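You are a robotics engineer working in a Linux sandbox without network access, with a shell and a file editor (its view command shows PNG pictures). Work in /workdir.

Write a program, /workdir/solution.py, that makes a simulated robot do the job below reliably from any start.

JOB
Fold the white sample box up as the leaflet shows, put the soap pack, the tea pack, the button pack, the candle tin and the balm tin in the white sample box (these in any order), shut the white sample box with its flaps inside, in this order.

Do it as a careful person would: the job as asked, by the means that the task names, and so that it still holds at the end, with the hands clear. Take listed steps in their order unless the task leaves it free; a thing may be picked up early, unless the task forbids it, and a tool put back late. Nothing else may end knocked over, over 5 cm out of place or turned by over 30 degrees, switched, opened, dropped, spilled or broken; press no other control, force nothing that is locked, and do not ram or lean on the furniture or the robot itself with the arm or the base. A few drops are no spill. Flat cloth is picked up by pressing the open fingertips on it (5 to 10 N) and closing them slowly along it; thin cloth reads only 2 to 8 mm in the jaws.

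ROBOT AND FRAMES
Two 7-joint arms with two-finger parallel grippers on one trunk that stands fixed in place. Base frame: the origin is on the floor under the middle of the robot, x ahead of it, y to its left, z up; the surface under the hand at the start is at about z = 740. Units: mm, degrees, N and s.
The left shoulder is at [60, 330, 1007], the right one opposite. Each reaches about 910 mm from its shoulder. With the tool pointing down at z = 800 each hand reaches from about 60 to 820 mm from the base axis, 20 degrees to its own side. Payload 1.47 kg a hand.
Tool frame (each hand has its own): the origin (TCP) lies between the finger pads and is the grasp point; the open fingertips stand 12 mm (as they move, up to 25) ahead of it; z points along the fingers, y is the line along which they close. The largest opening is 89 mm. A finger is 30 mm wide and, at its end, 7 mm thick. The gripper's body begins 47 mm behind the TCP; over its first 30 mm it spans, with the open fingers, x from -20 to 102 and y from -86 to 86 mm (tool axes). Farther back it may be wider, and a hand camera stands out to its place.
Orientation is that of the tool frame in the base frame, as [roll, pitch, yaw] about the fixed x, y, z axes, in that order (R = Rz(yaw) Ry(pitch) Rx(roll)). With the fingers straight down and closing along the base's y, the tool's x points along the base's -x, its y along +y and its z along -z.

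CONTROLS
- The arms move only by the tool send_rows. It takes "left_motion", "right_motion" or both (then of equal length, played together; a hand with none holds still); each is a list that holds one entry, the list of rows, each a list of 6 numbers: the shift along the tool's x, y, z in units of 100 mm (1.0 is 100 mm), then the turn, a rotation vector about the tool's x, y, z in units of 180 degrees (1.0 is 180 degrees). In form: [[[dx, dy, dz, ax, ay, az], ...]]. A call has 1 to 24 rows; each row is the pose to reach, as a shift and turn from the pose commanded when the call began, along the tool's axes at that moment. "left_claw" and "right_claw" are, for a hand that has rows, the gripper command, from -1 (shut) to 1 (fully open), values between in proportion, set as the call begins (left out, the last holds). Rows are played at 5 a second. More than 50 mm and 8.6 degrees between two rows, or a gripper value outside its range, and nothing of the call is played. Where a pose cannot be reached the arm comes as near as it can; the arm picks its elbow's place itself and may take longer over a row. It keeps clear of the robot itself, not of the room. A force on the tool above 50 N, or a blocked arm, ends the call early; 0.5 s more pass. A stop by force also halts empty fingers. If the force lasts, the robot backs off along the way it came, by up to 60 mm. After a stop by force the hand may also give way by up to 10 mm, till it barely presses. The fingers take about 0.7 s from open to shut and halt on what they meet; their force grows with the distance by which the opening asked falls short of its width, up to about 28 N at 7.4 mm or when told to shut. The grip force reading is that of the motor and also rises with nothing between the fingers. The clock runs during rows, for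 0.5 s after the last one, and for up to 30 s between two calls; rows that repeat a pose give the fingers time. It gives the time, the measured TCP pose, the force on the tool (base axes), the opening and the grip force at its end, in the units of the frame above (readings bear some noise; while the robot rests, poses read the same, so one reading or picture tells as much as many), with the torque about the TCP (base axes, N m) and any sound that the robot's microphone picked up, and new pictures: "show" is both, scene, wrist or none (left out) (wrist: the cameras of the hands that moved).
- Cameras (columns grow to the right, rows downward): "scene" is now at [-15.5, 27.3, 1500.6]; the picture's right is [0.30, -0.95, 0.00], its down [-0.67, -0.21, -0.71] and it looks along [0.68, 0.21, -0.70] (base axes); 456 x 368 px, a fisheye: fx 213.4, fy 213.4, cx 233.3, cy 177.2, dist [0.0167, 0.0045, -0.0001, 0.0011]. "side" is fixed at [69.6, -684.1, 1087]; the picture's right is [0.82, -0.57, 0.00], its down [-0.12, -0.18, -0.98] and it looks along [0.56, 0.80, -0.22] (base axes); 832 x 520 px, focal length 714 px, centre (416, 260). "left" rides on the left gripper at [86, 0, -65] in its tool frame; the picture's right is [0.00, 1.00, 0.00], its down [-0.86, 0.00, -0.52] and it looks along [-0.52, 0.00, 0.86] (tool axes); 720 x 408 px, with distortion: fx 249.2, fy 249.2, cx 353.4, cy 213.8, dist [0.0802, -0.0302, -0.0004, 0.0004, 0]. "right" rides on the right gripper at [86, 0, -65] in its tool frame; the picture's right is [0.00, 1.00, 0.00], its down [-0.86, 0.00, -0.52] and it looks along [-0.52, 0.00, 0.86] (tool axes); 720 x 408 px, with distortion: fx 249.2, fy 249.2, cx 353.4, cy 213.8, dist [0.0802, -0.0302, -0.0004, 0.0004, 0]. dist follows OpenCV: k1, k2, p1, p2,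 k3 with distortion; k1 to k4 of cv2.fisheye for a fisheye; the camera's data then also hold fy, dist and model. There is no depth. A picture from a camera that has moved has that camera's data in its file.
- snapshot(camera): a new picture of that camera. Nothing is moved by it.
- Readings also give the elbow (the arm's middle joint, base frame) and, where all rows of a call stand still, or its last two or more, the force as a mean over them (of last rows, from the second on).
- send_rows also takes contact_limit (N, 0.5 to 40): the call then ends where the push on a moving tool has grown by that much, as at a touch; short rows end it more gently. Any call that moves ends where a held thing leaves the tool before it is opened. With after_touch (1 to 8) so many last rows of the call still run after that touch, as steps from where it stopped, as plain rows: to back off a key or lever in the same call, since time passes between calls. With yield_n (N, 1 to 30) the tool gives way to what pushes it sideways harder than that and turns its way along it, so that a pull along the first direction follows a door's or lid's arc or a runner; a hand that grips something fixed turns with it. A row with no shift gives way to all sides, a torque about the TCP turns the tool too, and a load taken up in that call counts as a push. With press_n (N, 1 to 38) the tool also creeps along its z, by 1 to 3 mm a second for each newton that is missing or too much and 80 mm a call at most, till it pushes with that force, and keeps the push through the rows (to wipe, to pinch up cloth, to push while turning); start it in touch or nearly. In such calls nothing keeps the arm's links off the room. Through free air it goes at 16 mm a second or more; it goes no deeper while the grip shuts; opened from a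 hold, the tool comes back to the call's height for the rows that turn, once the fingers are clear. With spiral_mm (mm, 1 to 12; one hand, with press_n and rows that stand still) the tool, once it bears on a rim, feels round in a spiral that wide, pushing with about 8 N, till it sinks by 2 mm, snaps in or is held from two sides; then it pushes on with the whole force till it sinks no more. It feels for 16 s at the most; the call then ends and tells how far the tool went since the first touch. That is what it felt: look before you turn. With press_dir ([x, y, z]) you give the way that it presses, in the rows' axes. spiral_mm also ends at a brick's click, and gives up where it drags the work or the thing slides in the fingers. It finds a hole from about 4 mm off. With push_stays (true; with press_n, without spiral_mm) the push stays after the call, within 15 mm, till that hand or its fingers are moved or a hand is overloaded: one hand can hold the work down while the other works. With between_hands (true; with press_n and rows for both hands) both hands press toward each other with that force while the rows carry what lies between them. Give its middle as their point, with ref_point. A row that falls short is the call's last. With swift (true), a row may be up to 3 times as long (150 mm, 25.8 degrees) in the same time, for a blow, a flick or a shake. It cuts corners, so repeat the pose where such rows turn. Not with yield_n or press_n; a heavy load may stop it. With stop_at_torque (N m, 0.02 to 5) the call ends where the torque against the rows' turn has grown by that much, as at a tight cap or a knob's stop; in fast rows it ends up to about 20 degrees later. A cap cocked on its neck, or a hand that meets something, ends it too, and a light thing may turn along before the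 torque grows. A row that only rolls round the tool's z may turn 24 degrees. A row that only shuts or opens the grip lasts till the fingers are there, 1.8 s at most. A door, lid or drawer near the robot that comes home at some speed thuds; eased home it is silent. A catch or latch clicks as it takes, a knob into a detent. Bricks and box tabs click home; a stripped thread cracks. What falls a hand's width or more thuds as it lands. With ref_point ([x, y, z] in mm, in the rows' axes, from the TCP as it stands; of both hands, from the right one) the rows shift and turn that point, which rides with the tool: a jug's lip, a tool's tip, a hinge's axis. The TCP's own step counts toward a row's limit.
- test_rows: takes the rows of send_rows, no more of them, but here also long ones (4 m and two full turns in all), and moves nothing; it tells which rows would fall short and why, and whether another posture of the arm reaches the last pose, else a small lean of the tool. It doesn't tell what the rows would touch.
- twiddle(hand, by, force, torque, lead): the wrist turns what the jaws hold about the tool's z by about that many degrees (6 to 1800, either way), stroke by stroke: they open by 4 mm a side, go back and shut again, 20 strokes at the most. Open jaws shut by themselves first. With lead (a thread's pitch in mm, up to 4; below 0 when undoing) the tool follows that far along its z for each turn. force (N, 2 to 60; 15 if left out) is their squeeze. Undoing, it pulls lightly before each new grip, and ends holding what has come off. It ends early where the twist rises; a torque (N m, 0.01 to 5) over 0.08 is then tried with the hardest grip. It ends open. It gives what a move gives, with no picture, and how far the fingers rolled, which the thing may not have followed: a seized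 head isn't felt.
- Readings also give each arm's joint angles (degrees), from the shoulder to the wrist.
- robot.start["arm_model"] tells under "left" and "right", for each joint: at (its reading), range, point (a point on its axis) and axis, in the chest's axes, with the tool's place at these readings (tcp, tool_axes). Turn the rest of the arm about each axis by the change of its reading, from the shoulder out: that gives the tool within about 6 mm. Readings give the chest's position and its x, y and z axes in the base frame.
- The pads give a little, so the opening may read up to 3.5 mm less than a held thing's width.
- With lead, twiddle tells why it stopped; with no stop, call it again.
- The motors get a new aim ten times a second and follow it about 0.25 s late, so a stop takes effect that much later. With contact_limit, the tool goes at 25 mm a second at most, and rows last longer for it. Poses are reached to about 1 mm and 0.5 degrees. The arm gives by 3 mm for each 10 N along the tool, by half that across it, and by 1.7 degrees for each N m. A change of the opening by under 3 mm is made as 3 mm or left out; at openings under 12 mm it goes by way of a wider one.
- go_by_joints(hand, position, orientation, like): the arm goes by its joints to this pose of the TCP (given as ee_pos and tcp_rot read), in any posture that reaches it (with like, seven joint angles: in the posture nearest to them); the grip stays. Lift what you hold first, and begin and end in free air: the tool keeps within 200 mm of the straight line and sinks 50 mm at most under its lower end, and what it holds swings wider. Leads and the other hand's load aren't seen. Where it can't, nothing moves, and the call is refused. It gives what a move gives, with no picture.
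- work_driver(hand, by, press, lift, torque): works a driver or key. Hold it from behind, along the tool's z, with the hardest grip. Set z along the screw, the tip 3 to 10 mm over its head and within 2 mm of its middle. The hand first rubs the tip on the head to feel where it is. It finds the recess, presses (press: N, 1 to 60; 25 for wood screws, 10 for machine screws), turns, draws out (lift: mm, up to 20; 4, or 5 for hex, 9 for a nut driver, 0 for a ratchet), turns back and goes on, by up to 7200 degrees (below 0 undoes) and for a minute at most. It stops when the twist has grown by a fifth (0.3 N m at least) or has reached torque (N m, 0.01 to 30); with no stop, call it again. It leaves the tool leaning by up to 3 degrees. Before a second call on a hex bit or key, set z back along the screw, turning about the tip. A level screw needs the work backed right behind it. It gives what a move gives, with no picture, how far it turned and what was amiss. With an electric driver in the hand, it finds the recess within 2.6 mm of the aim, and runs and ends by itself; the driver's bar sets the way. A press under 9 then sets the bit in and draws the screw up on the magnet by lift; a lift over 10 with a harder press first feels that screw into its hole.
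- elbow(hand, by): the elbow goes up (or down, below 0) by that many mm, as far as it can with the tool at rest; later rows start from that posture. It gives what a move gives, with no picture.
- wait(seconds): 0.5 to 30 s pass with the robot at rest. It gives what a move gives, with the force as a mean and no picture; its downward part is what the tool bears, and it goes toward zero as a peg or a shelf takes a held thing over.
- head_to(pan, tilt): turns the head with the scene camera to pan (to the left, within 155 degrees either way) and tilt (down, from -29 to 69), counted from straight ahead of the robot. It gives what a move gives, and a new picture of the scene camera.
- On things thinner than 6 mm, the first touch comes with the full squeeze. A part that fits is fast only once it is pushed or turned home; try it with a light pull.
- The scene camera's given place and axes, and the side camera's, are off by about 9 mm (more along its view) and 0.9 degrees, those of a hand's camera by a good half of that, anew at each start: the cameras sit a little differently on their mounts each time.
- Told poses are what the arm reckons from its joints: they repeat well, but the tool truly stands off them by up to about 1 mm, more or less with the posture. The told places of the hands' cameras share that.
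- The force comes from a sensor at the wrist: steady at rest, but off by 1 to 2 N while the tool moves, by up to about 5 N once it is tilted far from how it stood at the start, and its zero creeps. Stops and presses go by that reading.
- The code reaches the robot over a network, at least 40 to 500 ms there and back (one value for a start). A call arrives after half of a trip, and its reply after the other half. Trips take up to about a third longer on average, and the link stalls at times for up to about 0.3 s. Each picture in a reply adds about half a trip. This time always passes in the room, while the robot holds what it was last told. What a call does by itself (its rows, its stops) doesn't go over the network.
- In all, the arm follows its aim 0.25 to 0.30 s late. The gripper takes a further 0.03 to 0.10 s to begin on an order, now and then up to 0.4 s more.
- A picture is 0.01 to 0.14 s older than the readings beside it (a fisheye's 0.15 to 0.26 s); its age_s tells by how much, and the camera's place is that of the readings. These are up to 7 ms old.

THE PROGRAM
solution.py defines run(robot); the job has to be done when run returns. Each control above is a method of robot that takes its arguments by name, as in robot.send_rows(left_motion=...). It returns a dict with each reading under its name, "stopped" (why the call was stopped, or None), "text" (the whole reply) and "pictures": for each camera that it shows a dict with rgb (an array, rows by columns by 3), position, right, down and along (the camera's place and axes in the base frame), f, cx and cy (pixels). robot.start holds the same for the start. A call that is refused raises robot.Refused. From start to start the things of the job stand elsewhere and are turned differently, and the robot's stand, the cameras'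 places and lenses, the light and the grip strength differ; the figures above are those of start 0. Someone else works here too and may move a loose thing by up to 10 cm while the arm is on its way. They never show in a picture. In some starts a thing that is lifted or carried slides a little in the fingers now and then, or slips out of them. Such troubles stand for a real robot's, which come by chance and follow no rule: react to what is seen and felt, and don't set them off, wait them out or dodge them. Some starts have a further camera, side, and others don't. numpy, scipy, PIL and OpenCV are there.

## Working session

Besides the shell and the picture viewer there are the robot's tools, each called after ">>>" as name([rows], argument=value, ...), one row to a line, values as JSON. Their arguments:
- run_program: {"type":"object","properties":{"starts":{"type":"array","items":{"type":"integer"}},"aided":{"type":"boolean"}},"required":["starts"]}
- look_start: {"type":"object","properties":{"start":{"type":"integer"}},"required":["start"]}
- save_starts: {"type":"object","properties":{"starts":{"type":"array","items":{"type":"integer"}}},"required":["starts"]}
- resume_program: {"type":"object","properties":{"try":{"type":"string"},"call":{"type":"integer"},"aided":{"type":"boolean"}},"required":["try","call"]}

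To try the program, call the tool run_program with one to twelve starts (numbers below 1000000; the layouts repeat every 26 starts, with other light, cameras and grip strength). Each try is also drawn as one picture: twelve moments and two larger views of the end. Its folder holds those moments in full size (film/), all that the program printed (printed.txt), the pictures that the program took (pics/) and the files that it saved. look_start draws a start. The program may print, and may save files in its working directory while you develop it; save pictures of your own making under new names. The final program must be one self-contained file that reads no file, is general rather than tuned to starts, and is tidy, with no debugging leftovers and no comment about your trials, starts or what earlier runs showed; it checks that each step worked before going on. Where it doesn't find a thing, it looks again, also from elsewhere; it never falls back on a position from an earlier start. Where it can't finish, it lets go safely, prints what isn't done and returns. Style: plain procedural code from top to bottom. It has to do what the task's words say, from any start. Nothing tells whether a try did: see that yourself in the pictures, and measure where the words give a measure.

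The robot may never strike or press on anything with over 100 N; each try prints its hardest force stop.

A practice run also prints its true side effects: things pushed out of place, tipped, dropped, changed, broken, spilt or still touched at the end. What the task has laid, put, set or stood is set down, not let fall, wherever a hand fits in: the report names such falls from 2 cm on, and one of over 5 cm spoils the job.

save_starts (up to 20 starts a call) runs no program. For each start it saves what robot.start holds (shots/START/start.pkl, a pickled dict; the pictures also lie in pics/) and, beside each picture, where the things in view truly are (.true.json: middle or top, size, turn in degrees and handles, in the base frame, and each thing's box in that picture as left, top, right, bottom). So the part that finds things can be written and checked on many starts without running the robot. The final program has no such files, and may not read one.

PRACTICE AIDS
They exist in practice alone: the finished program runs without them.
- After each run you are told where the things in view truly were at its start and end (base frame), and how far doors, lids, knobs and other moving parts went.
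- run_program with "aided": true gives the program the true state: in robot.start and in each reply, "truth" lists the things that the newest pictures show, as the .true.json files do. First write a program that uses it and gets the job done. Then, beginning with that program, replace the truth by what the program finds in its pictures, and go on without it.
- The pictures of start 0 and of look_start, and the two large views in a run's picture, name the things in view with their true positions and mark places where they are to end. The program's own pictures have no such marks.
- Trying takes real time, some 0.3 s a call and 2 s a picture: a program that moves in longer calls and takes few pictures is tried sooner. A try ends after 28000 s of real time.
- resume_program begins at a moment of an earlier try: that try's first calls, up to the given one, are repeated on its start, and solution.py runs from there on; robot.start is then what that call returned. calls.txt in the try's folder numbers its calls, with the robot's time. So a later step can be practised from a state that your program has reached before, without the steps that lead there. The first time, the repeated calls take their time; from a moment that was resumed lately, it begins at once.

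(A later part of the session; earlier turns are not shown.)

>>> resume_program(try="071_start40", call=400, aided=true)

```text
start 40: the program ran to its end; ended at 1655 s after 533 calls; force stops 0; side effects: button pack was let fall 4 cm into its place; picture: runs/077_start40/film.png
truly, at the start (base frame, mm): white sample box middle [556.0, 205.0, 741.0], turned 22.0 degrees; soap pack middle [476.0, -149.0, 749.0], turned -93.0 degrees; white sample box inside top [556.0, 206.0, 743.0], turned 22.0 degrees; tea pack middle [551.0, -76.0, 749.0], turned -80.0 degrees; button pack middle [422.0, -25.0, 748.0], turned -128.0 degrees; candle tin middle [785.0, -98.0, 749.0], turned -62.0 degrees; balm tin middle [370.0, -113.0, 749.0], turned 70.0 degrees; white sample box left side middle [451.0, 163.0, 741.0], turned to -0.0 degrees (shut 90.0, open 0.0); white sample box left front ear middle [490.0, 68.0, 741.0], turned to -0.0 degrees (shut 90.0, open 0.0); white sample box left back ear middle [413.0, 258.0, 741.0], turned to 0.0 degrees (shut 90.0, open 0.0); white sample box front wall middle [595.0, 109.0, 741.0], turned to -0.0 degrees (shut 90.0, open 0.0); white sample box back wall middle [518.0, 301.0, 741.0], turned to -0.0 degrees (shut 90.0, open 0.0); white sample box wall top middle [606.0, 81.0, 741.0], turned to -0.0 degrees (shut 90.0, open 0.0); white sample box left lid wing middle [385.0, 357.0, 741.0], turned to 0.0 degrees (shut 90.0, open 0.0); white sample box inner wall middle [617.0, 54.0, 741.0], turned to -0.0 degrees (shut 90.0, open 0.0); white sample box lid middle [482.0, 392.0, 741.0], turned to 0.0 degrees (shut 90.0, open 0.0)
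truly, at the end (base frame, mm): white sample box middle [471.0, -140.0, 741.0], turned 1.0 degrees; soap pack middle [419.0, -165.0, 752.0], turned -90.0 degrees; tea pack middle [526.0, -163.0, 752.0], turned -89.0 degrees; button pack middle [469.0, -159.0, 751.0], turned -179.0 degrees; candle tin middle [439.0, -99.0, 752.0], turned -75.0 degrees; balm tin middle [503.0, -102.0, 752.0], turned 71.0 degrees; white sample box wall top middle [472.0, -214.0, 795.0], turned to 88.5 degrees (shut 90.0, open 0.0); white sample box lid flap middle [472.0, -205.0, 774.0], turned to 88.0 degrees (shut 90.0, open 0.0); white sample box front wall middle [473.0, -217.0, 768.0], turned to 89.5 degrees (shut 90.0, open 0.0); white sample box lid middle [471.0, -133.0, 795.0], turned to 91.6 degrees (shut 90.0, open 0.0); white sample box right lid wing middle [553.0, -135.0, 775.0], turned to 90.9 degrees (shut 90.0, open 0.0); white sample box right side middle [558.0, -139.0, 768.0], turned to 89.5 degrees (shut 90.0, open 0.0); white sample box left lid wing middle [389.0, -138.0, 775.0], turned to 89.0 degrees (shut 90.0, open 0.0); white sample box left side middle [384.0, -142.0, 768.0], turned to 89.5 degrees (shut 90.0, open 0.0); white sample box right back ear middle [527.0, -66.0, 768.0], turned to 89.5 degrees (shut 90.0, open 0.0); white sample box back wall middle [470.0, -62.0, 768.0], turned to 87.6 degrees (shut 90.0, open 0.0)
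truly, parts that move: white sample box left side turns from 90 (shut) to 0 (open) degrees: -0 at the start, -0 to 89.5 on the way, 89.5 at the end; white sample box left front ear turns from 90 (shut) to 0 (open) degrees: -0 at the start, -0 to -0 on the way, -0 at the end; white sample box left back ear turns from 90 (shut) to 0 (open) degrees: 0 at the start, 0 to 90 on the way, 89.5 at the end; white sample box front wall turns from 90 (shut) to 0 (open) degrees: -0 at the start, -0 to 89.5 on the way, 89.5 at the end; white sample box back wall turns from 90 (shut) to 0 (open) degrees: -0 at the start, -0 to 90.5 on the way, 87.6 at the end; white sample box wall top turns from 90 (shut) to 0 (open) degrees: -0 at the start, -0 to 88.6 on the way, 88.5 at the end; white sample box left lid wing turns from 90 (shut) to 0 (open) degrees: 0 at the start, 0 to 89.1 on the way, 89 at the end; white sample box inner wall turns from 90 (shut) to 0 (open) degrees: -0 at the start, -0 to 90.7 on the way, 90.7 at the end
The box is folded, packed and shut. @933
```

```bash
cd /workdir/runs; d=$(ls -d 0*_start40 | tail -1); echo $d; cat $d/log.txt | grep -v '^box\|^gap\|set down 1[01][0-9]' | sed 's/  */ /g' | cut -c1-120
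```

```text
077_start40
== pack @400 t=808 cpu 1
candle [ 467.5 -296.8 6.9] 0.99 err [-0.5 2.2 0. ] right -94 0 45 @407
held 44.8 -0.16
DROP candle tin -33 -84 -> [ -32.1 -150.5 10. ] @415
candle [ 436.9 -285.5 1. ] 1.00 err [-1.1 2.5 -0. ] located 1 @423
candle [ 437.1 -286.3 -6.5] 0.99 err [-0.9 1.7 -0. ] right -89 0 45 @427
held 45.1 0.44
DROP candle tin -33 -64 -> [-31.7 -30.1 13. ] @435
candle [ 434.2 -166.9 0. ] 1.00 err [-0.8 1.1 0. ] from above 45 44 @445
candle [ 433.8 -166.5 90. ] 1.00 err [-1.2 1.5 -0. ] from above 44 44 @447
candle [ 433.8 -166.5 90. ] 1.00 err [-1.2 1.5 -0. ] right -90 0 45 @450
held 44.8 -0.26
 set down 7.41 [-1.1 -0.3 1.7]
candle [434.5 -97.5 5.6] 0.95 err [-0.5 4.5 0. ] @462
PUT candle tin [-30.7 35.8 13. ] box [ 466.2 -137.4 0.8]
balm t [ 685.8 -299.2 -16.7] 0.78 err [-0.2 0.8 -0. ] right -85 0 45 @466
held 44.8 0.34
DROP balm tin 60 -170 -> [ 59.5 -163.5 23. ] @474
 set down 95.82 [-1.1 -1.5 0.3]
balm t [ 528.8 -298.6 -106.8] 1.00 err [0.8 1.4 0. ] located 3 @486
balm t [ 523.2 -304.7 290.6] 0.28 err [-4.8 -4.7 -0. ] right -17 0 45 @490
balm t [ 528.5 -298.8 -20.8] 1.00 err [ 0.5 1.2 -0. ] located 3 @499
balm t [ 528.4 -300.7 16.1] 1.00 err [ 0.4 -0.7 -0. ] from above 44 21 @501
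 nudge 106.11 0 [ 61.2 -163.4 43.9]
balm t [ 509.8 -263.1 -29.5] 1.00 err [-10.2 3.9 -0. ] located 3 @515
balm t [ 520.1 -267.1 3.3] 0.77 err [ 0.1 -0.1 -0. ] right -75 0 45 @519
held 44.4 0.34
DROP balm tin -10 30 -> [56.3 12.5 13. ] @527
balm t [ 520. -122.8 90. ] 1.00 err [-2. 1.2 -0. ] from above 42 40 @537
balm t [ 520. -123.2 135. ] 1.00 err [-2. 0.8 -0. ] from above 41 42 @539
balm t [ 520. -123.2 135. ] 1.00 err [-2. 0.8 -0. ] right 0 0 45 @542
held 44.8 0.04
 set down 7.6 [-1. -0.1 0.5]
balm t [499.2 -94.8 -6.4] 0.75 err [-0.8 4.2 -0. ] @554
PUT balm tin [34.5 37.6 13. ] box [ 466.2 -137.2 1. ]
soap p [ 690.4 -400.5 56.6] 0.91 err [-0.6 1.5 -0.4] right -124 0 40 @558
held 39.9 0.27
DROP soap pack -37 -80 -> [ -38.4 -127.2 10. ] @566
soap p [ 429. -262.4 88.6] 1.00 err [-1. 2.6 -0.4] located 1 @574
soap p [ 429.7 -263. 88.5] 0.82 err [-0.3 2. -0.5] right -91 0 40 @578
held 39.9 -0.53
DROP soap pack -37 -66 -> [-36. -55.9 35. ] @586
soap p [ 433.2 -194.4 180. ] 1.00 err [ 2.2 -0.4 84. ] from above 23 50 @596
soap p [ 429.2 -190.8 180. ] 1.00 err [-1.8 3.2 84. ] from above 23 50 @598
soap p [ 430.4 -192. 180. ] 1.00 err [-0.6 2. 84. ] from above 23 50 @600
soap p [ 441.4 -192.2 172.2] 1.00 err [10.4 1.8 76.2] located 3 @609
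soap p [ 427.4 -191.8 180. ] 1.00 err [-3.6 2.2 84. ] from above 23 50 @611
 nudge 405.0 10 [-32.7 -46.6 64.7]
soap p [ 431.7 -150.2 87.6] 1.00 err [-1.3 3.8 0.6] from above 58 41 @622
soap p [ 431.6 -152.8 86.8] 1.00 err [-1.4 1.2 -0.2] from above 62 41 @624
soap p [ 431.6 -152.8 86.8] 1.00 err [-1.4 1.2 -0.2] right -93 0 40 @627
held 39.9 0.37
 set down 7.71 [-1.6 0.3 1.6]
soap p [ 429.5 -161. 91.2] 0.79 err [-1.5 1. 0.2] @639
PUT soap pack [-35.8 -24.4 13. ] box [ 466.4 -137. 1. ]
tea pa [ 573.5 -304.3 77.4] 1.00 err [-0.5 -0.3 0.4] right -104 0 44 @643
held 43.0 0.04
DROP tea pack 35 -62 -> [ 35.7 -53.6 32. ] @651
tea pa [ 502.9 -188.9 180. ] 1.00 err [-0.1 1.1 86. ] from above 22 51 @661
tea pa [ 502.5 -187.7 180. ] 1.00 err [-0.5 2.3 86. ] from above 22 52 @663
tea pa [ 502.5 -189.1 180. ] 1.00 err [-0.5 0.9 86. ] from above 22 51 @670
tea pa [ 502.5 -188.1 1. ] 1.00 err [-0.5 1.9 87. ] from above 51 21 @672
 nudge 91.02 0 [ 35.9 -51.6 58.8]
tea pa [ 501.7 -150.5 90. ] 1.00 err [-1.3 1.5 -1. ] from above 54 42 @683
tea pa [ 502.1 -150.9 90. ] 1.00 err [-0.9 1.1 -1. ] from above 55 42 @685
tea pa [ 502.1 -150.9 90. ] 1.00 err [-0.9 1.1 -1. ] right -90 0 44 @688
held 43.0 0.04
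 set down 7.95 [-1. -0.4 1. ]
tea pa [ 502. -159.8 87.6] 0.64 err [-1. 0.2 -3.4] @700
again
tea pa [ 502.4 -159.8 90. ] 1.00 err [-0.6 0.2 -1. ] from above 54 42 @702
tea pa [ 502.4 -159.8 90. ] 1.00 err [-0.6 0.2 -1. ] right 90 0 44 @705
held 43.0 -0.56
 way [ 596.2 -279.9] [ 690 -400] 70
 set down 3.5 [-0.9 0. 1.3]
tea pa [ 690.2 -400.2 62.5] 0.97 err [ 187.2 -240.2 -28.5] right -117 0 44 @716
held 43.0 0.34
DROP tea pack 20 -64 -> [ 19.9 -56.4 32. ] @724
tea pa [ 486.4 -191.6 1.6] 1.00 err [-0.6 1.4 86.6] from above 52 22 @734
tea pa [ 486. -191. 2.2] 1.00 err [-1. 2. 87.2] from above 52 21 @736
tea pa [ 486.7 -192.4 1.8] 1.00 err [-0.3 0.6 86.8] from above 52 22 @743
tea pa [ 485.8 -190.7 2.3] 1.00 err [-1.2 2.3 87.3] from above 52 22 @745
 nudge 92.29 0 [ 18. -53.3 58.7]
tea pa [ 484.4 -152.2 90. ] 1.00 err [-0.6 2.8 -2. ] from above 53 44 @756
tea pa [ 484.3 -154.2 91.5] 1.00 err [-0.7 0.8 -0.5] from above 44 56 @758
tea pa [ 484.3 -154.2 91.5] 1.00 err [-0.7 0.8 -0.5] right 92 0 44 @761
held 43.0 6.54
 way [ 587.1 -277.1] [ 690 -400] 70
 set down 10.85 [-0.8 -0.2 1.1]
tea pa [ 689.3 -401.9 63.5] 0.95 err [-0.7 0.1 1.5] right -117 0 44 @774
held 43.8 0.44
 way [ 628.5 -336.8] [ 503.6 -271.6] 8
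 set down 8.28 [-0.8 0.4 1.1]
tea pa [ 500.8 -161. 89.3] 0.67 err [-1.2 -1. -2.7] @787
PUT tea pack [ 33.2 -23.5 13. ] box [ 468.3 -137.2 1.2]
button [ 573.2 -398. 3.8] 0.86 err [ 1.2 1. -0.2] right 3 0 36 @799
held 35.7 -0.11
DROP button pack -22 -23 -> [-18.7 -22.4 24. ] @807
button [ 449.4 -158.4 180. ] 1.00 err [-0.6 1.6 -1. ] from above 34 50 @817
button [ 449.4 -159.6 180. ] 1.00 err [-0.6 0.4 -1. ] from above 38 50 @819
button [ 449.8 -159.2 180. ] 1.00 err [-0.2 0.8 -1. ] from above 38 49 @821
button [ 449.8 -159.2 180. ] 1.00 err [-0.2 0.8 -1. ] right 0 0 36 @824
held 35.7 14.79
 set down 22.25 [-1.2 -0.1 1.1]
button [ 461.7 -159.4 0.7] 0.51 err [-1.3 -0.4 -0.3] @838
again
button [ 462.9 -158.6 180. ] 1.00 err [-0.1 0.4 -1. ] from above 35 47 @840
button [ 462.9 -158.6 180. ] 1.00 err [-0.1 0.4 -1. ] right 0 0 36 @843
held 35.7 0.39
 way [ 576.4 -279.3] [ 690 -400] 70
 set down 4.67 [-1. 0.3 1.5]
button [ 690.3 -398.2 -29.5] 0.73 err [ 0.3 0.8 -0.5] right -29 0 36 @854
held 35.7 0.29
DROP button pack 0 -64 -> [ -1. -33.4 12. ] @862
button [ 465.8 -163. 180. ] 1.00 err [-1.2 7. -1. ] from above 24 48 @872
button [ 466.1 -169.6 1.2] 1.00 err [-0.9 0.4 0.2] from above 49 35 @874
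button [ 465.7 -170. 180. ] 1.00 err [-1.3 -0. -1. ] from above 34 49 @876
button [ 465.7 -170. 180. ] 1.00 err [-1.3 -0. -1. ] right 0 0 36 @879
held 35.7 6.49
 set down 14.15 [-1.2 -0.1 1.7]
button [ 465.7 -159.1 179.9] 0.52 err [-2.3 -1.1 -1.1] @893
PUT button pack [ 0.3 -18.9 12. ] box [ 467.4 -139.1 0.6]
candle [436.5 -94.8 2.5] 0.57 err [-0.5 3.2 0. ] @895
balm t [ 499.3 -100.1 4.7] 0.52 err [-1.7 0.9 -0. ] @897
soap p [ 416.9 -162.3 90.1] 0.60 err [-1.1 1.7 0.1] @899
tea pa [ 525.8 -163.6 91.7] 0.51 err [ 1.8 -0.6 0.7] @901
button [ 465.7 -159.1 181.1] 0.53 err [-2.3 -1.1 0.1] @903
== shut @903 t=1581 cpu 20
 lid 52 l [ 0.3 33.9 101.3] F[1. 1. 2.] r [ 0.5 -80.9 54.1] F[-0. 0. 9.] BW=90 LID=51
 lid 65 l [ 0.7 24.3 87.2] F[2. 1. 2.] r [ 0.5 -113.5 80.7] F[-1. 1. 1.] LID=64
 pushed l [ 0.5 24.7 87.6] F[1. 2. 2.] r [ -0.3 -73.6 79.4] F[-1. -1. 1.] FL=108
 lid 75 l [ 0.9 19.9 75.7] F[1. 2. 3.] r [ 0.7 -76.6 65.1] F[-1. -1. 0.] LID=74 FL=110
 down l [ 0.6 16.7 54.4] F[1. 1. 4.] LID=92 FL=89
 seen lid [ 0. -1250. -7611. -18140. -27716.]
== end @933 t=1655 cpu 21
The box is folded, packed and shut.
```

```bash
cd /workdir/src; wc -l *.py; cat build.py; cat a_head.py
```

```text
  132 a_head.py
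  281 b_see.py
   17 build.py
  251 c_move.py
  370 d_things.py
  449 e_fold.py
  223 f_pack.py
   73 z_dev.py
 1796 total
"""build.py [final | resume=RUN:stage] [until=stage]"""
import sys, base64, pickle, glob, re
args = dict(a.split('=') if '=' in a else (a, 1) for a in sys.argv[1:])
src = ''.join(open('/workdir/src/'+f).read() for f in ('a_head.py', 'b_see.py', 'c_move.py', 'd_things.py', 'e_fold.py', 'f_pack.py'))
if 'final' in args:
    src = ''.join(l for l in src.splitlines(True) if not l.rstrip().endswith('#T')).replace('dev_steps(enumerate(STEPS))', 'enumerate(STEPS)')
else:
    blob = None
    if 'resume' in args:
        run, stage = args['resume'].split(':')
        path = glob.glob('/workdir/runs/%s/**/stage_%s.pkl' % (run, stage), recursive=True)[0]
        st = pickle.load(open(path, 'rb')); st['stage'] = args.get('at', st['stage']); blob = base64.b64encode(pickle.dumps(st)).decode()
        print('try', path.split('/')[3], 'call', st['calls'])
    src += open('/workdir/src/z_dev.py').read() + 'RESUME = %r\nUNTIL = %r\n' % (blob, args.get('until'))
    if 'extra' in args: src += open('/workdir/dev/'+args['extra']).read()
compile(src, 'solution.py', 'exec')
open('/workdir/solution.py', 'w').write(src)
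"""Fold the sample box, pack the five things into it and shut it.

The things are set aside, and the blank is slid and turned to where both hands reach it. One hand then pins
the card while the other folds a panel, far enough past its final angle for it to stay as it springs back.
The hands' cameras measure the box anew after each fold. STEPS, at the end, lists the steps in their order.

Units are mm, degrees and N. The box frame has its origin on the table under the middle of the box's
floor, +y toward the lid and +z up. A place is (x, y, yaw) on the table, a pose is (position, rotation).
The tray is the box once its front wall is locked.
"""
import cv2
import numpy as np
from scipy.optimize import least_squares
from scipy.spatial.transform import Rotation

L, R = 'left', 'right'
UP = np.array([0.0, 0.0, 1.0])
CARD = 2.6  # thickness
BASE = (0, 0, 0)  # the place of the base frame

# Points of the shut fingertips in the tool frame: the middle, the edge away from the camera, the edge under it.
TIP, TOE, HEEL = (0, 0, 24.6), (-15, 0, 24.6), (15, 0, 24.6)

# The things, in the order of packing: length, width, height; colour as log(red/green), log(blue/green) less
# the table's; place in the box and the way that the thing's length lies there.
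THINGS = {
    'candle tin': dict(size=(45, 45, 18), tint=(0.45, -0.80), place=(-33, 38), lies=90),
    'balm tin': dict(size=(45, 45, 18), tint=(1.10, 0.05), place=(33, 38), lies=90),
    'soap pack': dict(size=(62, 40, 18), tint=(0.58, 0.19), place=(-37, -23), lies=90),
    'tea pack': dict(size=(56, 44, 18), tint=(-0.27, -0.24), place=(35, -23), lies=90),
    'button pack': dict(size=(50, 36, 17), tint=(-0.20, 0.56), place=(-1, -22), lies=0),
}
CARD_TINT = (0.24, 0.10)


def both_sides(points):
    """An outline that is its own mirror image, from its right half."""
    return points + [(-x, y) for x, y in reversed(points)]


# The panels as they lie flat: parent, a point of the hinge, the way the panel leads from it, outline.
PANELS = {
    'floor': (None, (0, 0), 0, both_sides([(86.5, -76.5), (86.5, 76.5)])),
    'front': ('floor', (0, -76.5), -90, both_sides([(87, -129.7), (87, -76.5)])),
    'rim': ('front', (0, -129.7), -90, both_sides([(84, -136.4), (84, -129.7)])),
    'inner': ('rim', (0, -136.4), -90, both_sides([(81, -186), (84, -136.4)])),
    'back': ('floor', (0, 76.5), 90, both_sides([(87, 76.5), (87, 129.6)])),
    'lid': ('back', (0, 129.6), 90, both_sides([(83, 129.6), (83, 272.7)])),
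    'flap': ('lid', (0, 272.7), 90, both_sides([(78, 272.7), (66, 319)])),
}
for sx in (-1, 1):
    PANELS['side', sx] = ('floor', (86.5 * sx, 0), 90 - 90 * sx,
                          [(x * sx, y) for x, y in ((86.5, -73.2), (139.8, -73.2), (139.8, 73.2), (86.5, 73.2))])
    PANELS['wing', sx] = ('lid', (82 * sx, 215), 90 - 90 * sx,
                          [(x * sx, y) for x, y in ((82, 134.5), (100, 143.5), (114, 160), (127.8, 186),
                                                    (127.8, 249.5), (82, 267.5))])
    for sy in (-1, 1):
        PANELS['ear', sx, sy] = (('side', sx), (113 * sx, 73.2 * sy), 90 * sy,
                                 [(x * sx, y * sy + 0.5) for x, y in ((89, 73.2), (138, 73.2), (138, 113),
                                                                      (128, 133), (89, 133))])
    PANELS['tab', sx] = ('inner', (0, -186), -90,
                         [(x * sx, y) for x, y in ((30, -186), (66, -186), (64, -189), (32, -189))])

# The flat blank's corners, and the middle of its weight.
FLAT = np.array([(x, y, 0) for panel in PANELS.values() for x, y in panel[3]])
BALANCE = np.array([0.0, 60.0, 0.0])

# What is known so far; run() sets it up.
#   robot, last   the robot and its latest reply         aim     each hand's commanded pose
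#   table         the table's height                     mount   each camera's true shift and turn
#   near, right   the table's edges                      room    a map of the room at the table's back
#   work          how far ahead the box is folded        things  each thing's place
#   box, folds    the box's place, its panels' angles    firm    the walls that are locked upright
#   clicks        how many clicks have been heard
S = {}


class Trouble(Exception):
    """A step could not be done."""


class OutOfReach(Trouble):
    """An arm could not follow its path."""


# ---------------------------------------------------------------- geometry

def about(axis, degrees):
    """The matrix of a turn about an axis."""
    axis = np.array(axis, float)
    return Rotation.from_rotvec(axis / np.linalg.norm(axis) * np.radians(degrees)).as_matrix()


def toward(heading):
    """The level unit vector of a heading."""
    return np.array([np.cos(np.radians(heading)), np.sin(np.radians(heading)), 0.0])


def wrapped(degrees, period=360):
    return (degrees + period / 2) % period - period / 2


def placed(points, where):
    """Points given in the frame of a thing that stands at where = (x, y, yaw), in the base frame."""
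    return np.asarray(points, float) @ about(UP, where[2]).T + [where[0], where[1], S['table']]


def in_box_frame(points):
    return (np.asarray(points, float) - placed([0, 0, 0], S['box'])) @ about(UP, S['box'][2])


def in_tray(points):
    """Whether base-frame points lie within the walls of the tray."""
    return np.all(np.abs(in_box_frame(points)[..., :2]) < [86, 76], axis=-1) & bool(S['firm'])


def panel_frames(folds):
    """For each panel the turn and shift that take it from lying flat to its place in the box frame."""
    frames = {}
    for name, (parent, hinge, out, _) in PANELS.items():
        turn, shift = frames.get(parent, (np.eye(3), np.zeros(3)))
        fold = about(np.cross(toward(out), UP), folds.get(name, 0))
        hinge = np.array([*hinge, CARD / 2])
        frames[name] = turn @ fold, shift + turn @ (hinge - fold @ hinge)
    return frames


def panel_corners(name, frames, height=CARD / 2):
    """A panel's corners in the box frame, at a height within the card."""
    turn, shift = frames[name]
    return np.array([(x, y, height) for x, y in PANELS[name][3]]) @ turn.T + shift
```

```bash
cd /workdir/src; cat d_things.py
```

```text
# ---------------------------------------------------------------- looking round

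def stand_by(hand):
    """Raise a hand to its own side of the table, from where its camera sees all of it."""
    side = 1 if hand == L else -1
    travel(hand, tool((520, 50 + 350 * side, 260), 90 * side, frame=BASE))


def feel_table():
    """Touch a bare spot of the table to learn its height."""
    grid = table_grid(6)
    bare = np.max([sample(pic['table'], project(pic, grid)) for pic in look(R, 'scene')], axis=0) > 0.5
    room = np.minimum(cv2.distanceTransform(bare.astype(np.uint8), cv2.DIST_L2, 3) * 6, 90)
    score = room * 10 - np.linalg.norm(grid[..., :2] - [480, -330], axis=-1)
    spot = grid[np.unravel_index(np.argmax(score), score.shape)]
    move(R, tool((spot[0], spot[1], 25), -90, frame=BASE), jaws=0)
    if not touch_down(R, 50):
        raise Trouble('the table is not where it should be')
    S['table'] += fingertip(R)[2]
    stand_by(R)


def survey_table(pics):
    """Find the table's near edge, its right edge, and what stands at its back."""
    grid = table_grid(6)
    xs, ys = grid[:, 0, 0], grid[0, :, 1]
    bare = np.max([sample(pic['table'], project(pic, grid)) for pic in pics], axis=0) > 0.5
    S['near'] = xs[np.argmax(bare[:, np.abs(ys) < 420].mean(axis=1) > 0.35)]
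    S['right'] = ys[np.argmax(bare[(xs > 350) & (xs < 700)].mean(axis=0) > 0.5)]
    seen = np.max([sample(np.maximum(pic['table'], box_mask(pic, S['box'], {})), project(pic, grid))
                   for pic in pics], axis=0)
    taken = cv2.morphologyEx((seen < 0.5).astype(np.uint8), cv2.MORPH_OPEN, np.ones((15, 15), np.uint8))
    taken[xs < 550] = 0
    S['room'] = cv2.distanceTransform(1 - taken, cv2.DIST_L2, 3) * 6


def room_at(points):
    """How far points are from whatever stands at the back of the table."""
    return sample(S['room'], (points[..., ::-1] - [-750, 100]) / 6)


def measure_box(*cameras):
    """Measure the box's place by its flat and firm panels; look for it from above if it is not there."""
    frames = panel_frames(S['folds'])
    names = [name for name in PANELS if frames[name][0][2, 2] > 0.999 or name in S['firm']]

    def sought(pics, *others):
        places = search_box([*pics, *others], S['folds'], range(-40, 41, 4) if S['folds'] else range(-180, 180, 4))
        fits = [fit_box(pics, place, S['folds'], names, reaches=(14, 10, 6, 3)) for place in [where, *places]]
        return max(fits, key=lambda fit: fit[1])

    pics = look(*cameras)
    where, share = fit_box(pics, S['box'], S['folds'], names)
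    if share < 0.6:
        trace('lost', where, share)  #T
        where, share = sought(pics)
    if share < 0.6:
        stand_by(R)
        stand_by(L)
        pics = look(L, R)
        where, share = sought(pics, *look('scene'))
    trace_box(where, share)  #T
    if share < 0.35:
        raise Trouble('the box is not to be seen')
    S['box'] = np.array([where[0], where[1], wrapped(where[2])])
    return pics


def fit_mounts(pics):
    """Learn from pictures of the flat blank how the cameras sit on the hands. Tells whether that worked."""
    before = dict(S['mount'])
    where, share = fit_box(pics, S['box'], {}, list(PANELS), cameras=(L, R), reaches=(25, 14, 6, 3, 3))
    trace_box(where, share)  #T
    trace('mounts', S['mount'][L], S['mount'][R])  #T
    S.update(dict(box=where) if share > 0.85 else dict(mount=before))
    return share > 0.85


def look_down(name, near):
    """Measure a thing near a point from straight above, however it lies. Gives its width as seen, or None."""
    for _ in range(2):
        hover(R, tool((near[0], near[1] + 85, 140), -90, frame=BASE))
        grid = grid_round(near, 25)
        patches = thing_patches(look(R)[0], name, grid)
        if not patches or cv2.contourArea(cv2.convexHull(patches[0])) < 600:
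            return None
        middle, sides, angle = cv2.minAreaRect(np.float32(grid[patches[0][:, 0, 1], patches[0][:, 0, 0], :2]))
        S['things'][name] = np.array([*middle, angle + 90 * (sides[0] < sides[1])])
        trace_thing(name, S['things'][name], 1, 'from above', *sides)  #T
        if np.linalg.norm(np.subtract(middle, near[:2])) < 15:
            break
        near = middle
    return min(sides)


def locate(name):
    """Look for a thing from the side, then in the tray, then with the other cameras, then from over the table."""
    stand_by(R)
    pics = look(R)
    where = find_thing(pics, name)
    if S['firm'] and (where is None or in_tray(where)) and look_down(name, S['box'] if where is None else where):
        return
    if where is None:
        pics += look(L, 'scene')
        where = find_thing(pics[1:], name)
    for x, y, heading in ((640, -150, -90), (420, -420, 0), (560, -20, -45), (420, -200, -90), (560, -380, -90)):
        if where is None:
            travel(R, tool((x, y, 300), heading, frame=BASE))
            pics += look(R, 'scene')
            where = find_thing(pics[-2:], name)
    if where is None:
        where = find_thing(pics, name, least_share=0.1)
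    if where is None:
        raise Trouble(f'the {name} is not to be seen')
    trace_thing(name, where, 1, 'located', len(pics))  #T
    S['things'][name] = where


def survey_things(pics):
    """Find all five things, and look again for those that the pictures do not show."""
    for name in THINGS:
        where = find_thing(pics, name)
        if where is None:
            locate(name)
        else:
            S['things'][name] = where
        trace_thing(name, S['things'][name], 1)  #T


# ---------------------------------------------------------------- handling the things

def grasp_pose(where, heading, lean, width, lift=0.0):
    """The pose in which the jaws hold a thing of this width that stands lift above the table at where."""
    point = np.array([where[0], where[1], 5 + lift]) - toward(heading) * (15 - lean / 5)
    return tool(point, heading, -lean, tip=np.add(open_tip(width), (-15, 0, 0)), frame=BASE)


def drawn_back(pose, distance, height=0):
    """A pose drawn back along the fingers, and raised."""
    return pose[0] - pose[1][:, 2] * distance + UP * height, pose[1]


def walls():
    """The outlines of the tray's walls, with a margin; none before they stand."""
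    halves = ((77, -80), (95, -80), (95, 80), (77, 80)), ((-90, 62), (90, 62), (90, 85), (-90, 85))
    return [placed([(sign * x, sign * y, 0) for x, y in wall], S['box'])
            for sign in (1, -1) for wall in halves if S['firm']]


def neighbours(name):
    """The outlines of all things but one."""
    return [placed(thing_corners(other), at) for other, at in S['things'].items() if other != name]


def clearance(points, outlines):
    """Each point's distance from the nearest of some outlines; below zero within one."""
    hulls = [cv2.convexHull(np.float32(outline[:, :2])) for outline in outlines]
    return np.array([min((-cv2.pointPolygonTest(hull, (float(x), float(y)), True) for hull in hulls), default=np.inf)
                     for x, y in points])


def finger_gap(name):
    """How far each finger keeps from a thing as it goes down beside it."""
    return 5 if in_tray(S['things'][name]) else 12


def choose_grasp(name, wanted=None):
    """The merit, hand, heading, lean and width of the grasp that takes a thing with most room for the fingers.

    With a wanted heading, the right hand takes the thing across its width and as near to that heading as it can.
    Without, the jaws may meet a far pack askew; they square it as they close.
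    """
    where, gap = S['things'][name], finger_gap(name)
    length, width, _ = THINGS[name]['size']
    choices = []
    for hand in (R, L) if wanted is None and not in_tray(where) else (R,):
        distance, ahead = np.linalg.norm(where[:2] - shoulder(hand)[:2]), bearing(hand, where)
        for turn in range(0, 360, 15 if is_tin(name) else 10 if wanted is None else 180):
            off, skew = wrapped(where[2] + turn - ahead), 0 if is_tin(name) else abs(wrapped(turn, 90))
            heading, across = ahead + off, length if abs(wrapped(turn, 180)) > 45 else width
            fingers = [where[:2] + (toward(heading) * a + toward(heading + 90) * side * (across / 2 + b))[:2]
                       for a in (-15, 0, 15) for b in (gap, gap + 12) for side in (-1, 1)]
            room = min(clearance(fingers, walls()).min(), max(clearance(fingers, neighbours(name)).min(), -4))
            awkward = abs(off if wanted is None else heading - wanted) / 10 + across - width + 60 * (hand == L)
            for lean in (0, 15, 30, 40, 50):
                gain = 275 * toward(lean)[1] * toward(off)[0] - 135 * (1 - toward(lean)[0]) + lean / 2
                if abs(off) <= (125 if lean == 0 else 60) and distance < 712 + gain and skew <= 20:
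                    choices.append((6 * min(room, 10) - lean - awkward - 3 * skew, hand, heading, lean, across))
    for merit, hand, heading, lean, across in sorted(choices, reverse=True)[:30]:
        pose = grasp_pose(where[:2] + toward(bearing(hand, where))[:2] * 6, heading, lean, across)
        if posture(hand, drawn_back(pose, 80, 50)) is not None and posture(hand, pose) is not None:
            return merit, hand, heading, lean, across
    return -np.inf, None, 0, 0, 0


def hover_over(name, wanted):
    """Bring a hand over a thing and measure it from there. Gives the hand, heading, lean and width to take it with."""
    inside = in_tray(S['things'][name])
    if inside and (look_down(name, S['things'][name]) or 0) < 30:
        return None
    for _ in range(3):
        _, hand, heading, lean, width = choose_grasp(name, wanted)
        if hand is None:
            raise Trouble(f'the {name} lies out of reach')
        was = S['things'][name]
        pose = grasp_pose(was, heading, lean, width)
        travel(hand, drawn_back(pose, 80, 50))
        move(hand, drawn_back(pose, 70), jaws=width + 2 * finger_gap(name) + lean / 4)
        where, share = (was, 1) if inside else fit_thing(look(hand)[0], name, was)
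        trace_thing(name, where, share, hand, heading, lean, width)  #T
        if share < 0.3:
            break
        S['things'][name] = where
        turned = 0 if is_tin(name) else wrapped(where[2] - was[2], 180)
        if np.linalg.norm(where[:2] - was[:2]) < 30 and abs(turned) < 25:
            return hand, heading + turned, lean, width
        if hand == L:
            stand_by(L)
    return None


def nudge(name):
    """Draw a thing toward open ground by its top, so that it falls flat if it leans or stands on edge.

    One that lies flat in the tray is left alone: it would only take the tray with it.
    """
    width = look_down(name, S['things'][name])
    middle, across = S['things'][name] * [1, 1, 0], S['things'][name][2] + 90
    if not width or width > 30 and in_tray(middle):
        return
    strokes = []
    for way in across + np.arange(0, 360, 45):
        end = middle + toward(way) * 45
        room = min(*clearance([end[:2]], walls() + neighbours(name)), end[0] - S['near'] - 30, end[1] - S['right'], 45)
        toppling = abs(toward(way - across)[0]) * (width <= 30)
        strokes.append((room + 40 * toppling + 100 * (in_tray(end) == in_tray(middle)), way))
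    way = max(strokes)[1]
    heading = wrapped(way + 115, 180) - 25
    for shift in range(0, 25, 5):
        start = middle + toward(way) * shift
        if clearance([(start + toward(heading) * a)[:2] for a in (-15, 0, 15)], walls()).min() > 3:
            break
    hover(R, tool(start + UP * 80, heading, frame=BASE))
    set_jaws(R, 0)
    if touch_down(R, 72):
        trace('  nudge', way, shift, fingertip(R))  #T
        press(R, [(aim(R)[0] + toward(way) * 45, aim(R)[1])], 3, -UP, step=5)
    rise(R, 90)
    locate(name)


def holds(hand, width):
    return abs(opening(hand) - width + 1) < 4


def pick_up(name, wanted=None):
    """Take a thing in the jaws. Gives the grasp's hand, heading, lean and width, and how high the fingers stopped.

    Where that fails it gives None, after looking where the thing is, and nudging it if it lies as before.
    """
    grasp = hover_over(name, wanted)
    where = S['things'][name]
    if grasp:
        hand, heading, lean, width = grasp
        pose = grasp_pose(where, heading, lean, width, CARD * in_tray(where))
        move(hand, drawn_back(pose, 65))
        if move(hand, pose, step=5, contact_limit=4):
            move(hand, drawn_back(aim(hand), 2))
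        set_jaws(hand, 0)
        trace('held', opening(hand), reading(hand)[0][2] - pose[0][2])  #T
        if holds(hand, width):
            return *grasp, max(0, reading(hand)[0][2] - pose[0][2])
        set_jaws(hand, opening(hand) + 10)
        rise(hand, 80)
    stand_by(L)
    locate(name)
    now = S['things'][name][:2]
    if np.linalg.norm(now - where[:2]) < 45 and np.linalg.norm(now - shoulder(R)[:2]) < 670:
        nudge(name)
    return None


def way_to(hand, name, goal):
    """The corner of a thing's way to a goal, and its lift on the way: low, if the way leads round all else."""
    start, outlines = S['things'][name][:2], walls() + neighbours(name)
    farthest = max(690, np.linalg.norm(start - shoulder(hand)[:2]))
    corners = [(start + goal) / 2 + (x, y) for x in range(-160, 161, 32) for y in range(-160, 161, 32)]
    for corner in sorted(corners, key=lambda at: np.linalg.norm(at - start) ** 2 + np.linalg.norm(at - goal) ** 2):
        if (330 < np.linalg.norm(corner - shoulder(hand)[:2]) < farthest and room_at(corner[None])[0] > 100
                and corner[0] > S['near'] + 70 and corner[1] > S['right'] + 50):
            points = np.vstack([np.linspace(start, corner, 15), np.linspace(corner, goal, 15)])
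            room = clearance(points, outlines)
            if np.all(room >= np.minimum(42, room[0] - 1 + np.linalg.norm(points - start, axis=1) / 4)):
                return corner, 8
    return (start + goal) / 2, 30 if clearance(np.linspace(start, goal, 20), walls()).min() > 25 else 70


def carry(name, grasp, goal, heading):
    """Carry a thing over the table to a goal, and turn the hand to a heading. Tells whether it is still held."""
    hand, first, lean, width, high = grasp
    corner, lift = way_to(hand, name, goal)
    trace('  way', corner, goal, lift)  #T
    way = zip((S['things'][name], corner, goal), np.linspace(first, heading, 3))
    return not move(hand, *[grasp_pose(*at, lean, width, high + lift) for at in way], step=30) and holds(hand, width)


def set_down(hand):
    """Lower what the hand holds, if anything, till it stands, and let go. Gives the fingertips' height then."""
    toe = np.add(open_tip(opening(hand)), (-15, 0, 0))
    for limit in (2, 3, 3):
        height = fingertip(hand, toe)[2]
        if opening(hand) > 12:
            move(hand, shifted(aim(hand), -UP * (height + 2)), contact_limit=limit)
        if not 10 < fingertip(hand, toe)[2] < height - 2:
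            break
    trace('  set down', fingertip(hand, toe)[2], force(hand))  #T
    set_jaws(hand, opening(hand) + 8)
    return fingertip(hand, toe)[2]


def free_spot(hand, name):
    """A place for a thing, clear of the others, off the ground that folding and packing need, near the right arm."""
    xs, ys = ((400, 500, 600, 690), (-300, -400)) if hand == R else ((560, 640), (-110, -30, 50))
    others = [at[:2] for other, at in S['things'].items() if other != name]
    spots = [np.array([x + dx, max(y, S['right'] + 55)]) for x in xs for y in ys for dx in (0, -30)]

    def merit(spot):
        room = min(np.linalg.norm(spot - other) for other in others)
        return 10 * min(room, 60 + clearance([spot], [placed(FLAT, S['box'])])[0], 98) + spot[0] / 10 - spot[1] / 3

    return max(spots, key=merit)


def in_the_way(name):
    """Whether a thing lies on the ground that folding needs, or where the right hand cannot take it from above."""
    where = S['things'][name]
    return where[1] > -270 or not 300 < np.linalg.norm(where[:2] - shoulder(R)[:2]) < 690


def set_aside(name):
    """Try to move a thing to a free spot. Where that fails, look where it lies now."""
    grasp = pick_up(name)
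    if grasp:
        hand, heading, *_ = grasp
        was, spot = S['things'][name], free_spot(hand, name)
        swing = bearing(hand, spot) - bearing(hand, was)
        arrived = carry(name, grasp, spot, heading + swing)
        stacked = set_down(hand) > 16
        rise(hand, 80)
        S['things'][name] = np.array([spot[0], spot[1], was[2] + swing])
        if hand == L:
            stand_by(L)
        if not arrived:
            locate(name)
        elif stacked:
            nudge(name)


def clear_the_ground():
    """Set the five things aside, where the right hand can take them from straight above."""
    for _ in range(20):
        if not any(map(in_the_way, THINGS)):
            travel(R, tool((560, -370, 260), -90, frame=BASE))
            survey_things(look(R))
            if not any(map(in_the_way, THINGS)):
                return
        set_aside(max(filter(in_the_way, THINGS), key=lambda name: choose_grasp(name)[0]))
    raise Trouble('the things could not be set aside')
```

```bash
cd /workdir/src; cat f_pack.py
```

```text
# ---------------------------------------------------------------- packing and shutting

def lies_in_box(name):
    """Look into the tray, from another side too if need be. Tells whether the thing lies there."""
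    for x in (0, 80, -80):
        move(R, tool((x, -20, 150), -90), jaws=0)
        where, share = fit_thing(look(R)[0], name, placed([*THINGS[name]['place'], 0], S['box']))
        trace_thing(name, where, share)  #T
        if share > 0.25 and in_tray(where):
            S['things'][name] = where
            return True
    return False


def clear_of_walls(name):
    """Whether a thing in the tray leaves room for the lid's wings and flap."""
    x, y, _ = in_box_frame(placed(thing_corners(name), S['things'][name])).T
    return np.abs(x).max() < 81 and y.min() > -64


def lift_in(name, wanted):
    """Carry a thing up to the front wall and over it, and set it down in the tray. Tells whether that went well."""
    grasp = pick_up(name, wanted)
    if not grasp:
        return False
    _, heading, _, width, high = grasp
    x, y = THINGS[name]['place']
    square, lay = S['box'][2] + wanted, S['things'][name]

    def held(y, lift):
        return grasp_pose(placed((x, y, 0), S['box']), square, 0, width, high + lift)

    if in_tray(lay):
        arrived = not move(R, grasp_pose(lay, heading, 0, width, high + 30), held(y, 30), step=20)
    else:
        arrived = (carry(name, grasp, placed((x, -135, 0), S['box'])[:2], square)
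                   and not move(R, held(-125, 66), held(y, 66), held(y, 30), step=30) and opening(R) > 12)
    set_down(R)
    rise(R, 75, step=20)
    look_into_box()
    if arrived and lies_in_box(name) and clear_of_walls(name):
        return True
    locate(name)
    return False


def put_in(name):
    """Put a thing in its place in the tray. One that has fallen in and cannot be taken again is left as it lies."""
    wanted = -THINGS[name]['lies']
    for attempt in range(10):
        if attempt > 4 and in_tray(S['things'][name]) and (look_down(name, S['things'][name]) or 0) > 30:
            return
        if choose_grasp(name, wanted)[0] < 0 and attempt % 2 == 0:
            set_aside(name)
        elif lift_in(name, wanted):
            return
    raise Trouble(f'the {name} could not be put in')


def part_packs():
    """Open the fingers between the first two packs, to make room for the third."""
    move(R, tool((-1, -23, 90), -90), tool((-1, -23, 28), -90), jaws=0)
    if not move(R, tool((-1, -23, 14.5), -90), contact_limit=3):
        for width in (18, 30, 41, 52):
            move(R, *[tool((-1, -23, 14.5), -90, tip=open_tip(width))] * 2, jaws=width)
        set_jaws(R, 35)
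    rise(R, 90)


def pack():
    """Put the five things in, and at the end look at each once more."""
    look_into_box()
    for name in THINGS:
        if not in_tray(S['things'][name]):
            if name == 'button pack':
                part_packs()
            put_in(name)
    for name in THINGS:
        if not lies_in_box(name):
            locate(name)
            if not in_tray(S['things'][name]):
                put_in(name)
                look_into_box()


def on_lid(angle, radius=75, lean=0):
    """The pose in which the left fingertips' edge bears on the lid, bent over by angle from the upright back wall."""
    turn, shift = panel_frames({'back': 90, 'lid': angle})['lid']
    return tool(turn @ (0, PANELS['lid'][1][1] + radius, 0) + shift, 90, lean, TOE)


def tucking(angle, radius):
    """The pose in which the right fingertips' edge holds the flap bent in under the lid, which stands at angle."""
    turn, shift = panel_frames({'back': 90, 'lid': angle, 'flap': 107})['flap']
    return tool(turn @ (0, PANELS['flap'][1][1] + radius, 0) + shift, -90, 18, TOE)


def shut():
    """Push the lid over with the left hand; the right one steadies the tray, and then tucks the flap in."""
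    def in_front(y, height):
        return tool((0, y, height), -90, 18, TOE)

    move(R, in_front(-66, 100), in_front(-66, 68), jaws=0)
    move(R, in_front(-66, 50), contact_limit=2)
    pin(R, 8)
    move(L, tool((0, 320, 130), 90, 20, TOE), on_panel('back', 195, 25, 35), jaws=0)
    push_back_wall(np.linspace(30, 95, 9))
    move(L, on_lid(15, 115, 25), step=10)
    if move(L, on_lid(30, 100, 15), on_lid(42, 85, 8), on_lid(52), step=8, contact_limit=10):
        raise Trouble('a wing of the lid does not go in')
    trace_hands('lid 52', L, R, snap=L)  #T
    move(R, in_front(-75, 72), in_front(-100, 84), step=10)
    move(L, on_lid(58), on_lid(65), step=5)
    trace_hands('lid 65', L, R, snap=L)  #T
    move(R, tucking(65, 31), step=6)
    trace_hands('pushed', L, R, snap=L)  #T
    if move_hands({L: [on_lid(70), on_lid(75)], R: [tucking(70, 28), tucking(75, 21)]}, step=4, contact_limit=8):
        raise Trouble("the lid's flap does not go in")
    trace_hands('lid 75', L, R, snap=L)  #T
    move(R, in_front(-90, 78), in_front(-160, 110), step=15)
    S['folds'].update({'back': 90, 'lid': 90, 'flap': 88})
    for seconds in (20, 30):
        move(L, on_lid(77), on_lid(84), on_lid(92), step=5)
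        trace_hands('down', L, snap=L)  #T
        pressing = act('wait', seconds=seconds)['left_force'][2]
        rise(L, 150, step=15)
        act('wait', seconds=10)
        angle = seen_fold(look(L, R), 'lid', [90, 82, 70, 55, 40])
        if angle == 90 and pressing < 20:
            stand_by(L)
            stand_by(R)
            trace_box(S['box'], len(look(L, R)))  #T
            return
        if angle < 80:
            S['folds'].update({'back': 70, 'lid': 50})
            break
    raise Trouble('the lid would not stay shut')


# ---------------------------------------------------------------- the job

def look_round():
    """Find the table, the blank and the five things."""
    first = look(L, R)
    stand_by(L)
    stand_by(R)
    feel_table()
    pics = look(L, R)
    for place in search_box(pics + look('scene'), {}, range(-180, 180, 4)):
        S['box'] = place
        if fit_mounts(first + pics):
            break
    else:
        measure_box(L, R)
    pics += look('scene')
    survey_table(pics)
    S['work'] = max(470, S['near'] + 170)
    survey_things(pics)
    trace('table', S['table'], S['near'], S['right'])  #T


def tray_to_the_right():
    """Slide the tray to the right, so that both hands reach its lid."""
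    shift_tray((S['work'], -125, 0))


def let_go():
    """Set down what a hand still holds, open the jaws and lift both hands clear."""
    for hand in (R, L):
        S['aim'].pop(hand, None)
        try:
            if opening(hand) > 25 and S['last'][hand + '_finger_force'] > 8:
                move(hand, shifted(aim(hand), -UP * fingertip(hand)[2]), contact_limit=3)
            set_jaws(hand, opening(hand) + 12)
            rise(hand, 260, step=20)
        except (Trouble, S['robot'].Refused):
            pass


def start_afresh():
    """Bring both arms back to an easy posture, and see where the box is now."""
    stand_by(R)
    stand_by(L)
    if S['things']:
        measure_box(L, R)


STEPS = [(look_round, 'finding the box and the five things'),
         (clear_the_ground, 'making room for folding'),
         (bring_blank, 'laying the blank within reach'),
         (calibrate, 'measuring the blank'),
         (fold_sides, 'folding the sides up'),
         (fold_ears, 'folding the ears in'),
         (square_sides, 'squaring the sides'),
         (fold_front, 'rolling the front wall over the ears'),
         (tray_to_the_right, 'making room for the lid'),
         (fold_lid_flaps, "folding the lid's wings and flap"),
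         (raise_back, 'raising the back wall'),
         (pack, 'packing the five things'),
         (shut, 'shutting the box')]


def run(robot):
    """Do the steps in their order. Each checks its own work, and is tried three times at most."""
    S.update(robot=robot, last=robot.start, table=740.0, box=np.zeros(3), folds={}, firm=[], things={}, aim={},
             clicks=0, mount={camera: np.zeros(6) for camera in (L, R, 'scene')})
    for number, (step, _) in dev_steps(enumerate(STEPS)):
        dev_stage(step)  #T
        for attempt in range(3):
            try:
                if attempt:
                    start_afresh()
                step()
                break
            except (Trouble, robot.Refused) as trouble:
                print('Trouble:', trouble)
                let_go()
        else:
            print('Not done:', ', '.join(words for _, words in STEPS[number:]))
            return
    dev_stage(None)  #T
    print('The box is folded, packed and shut.')
```

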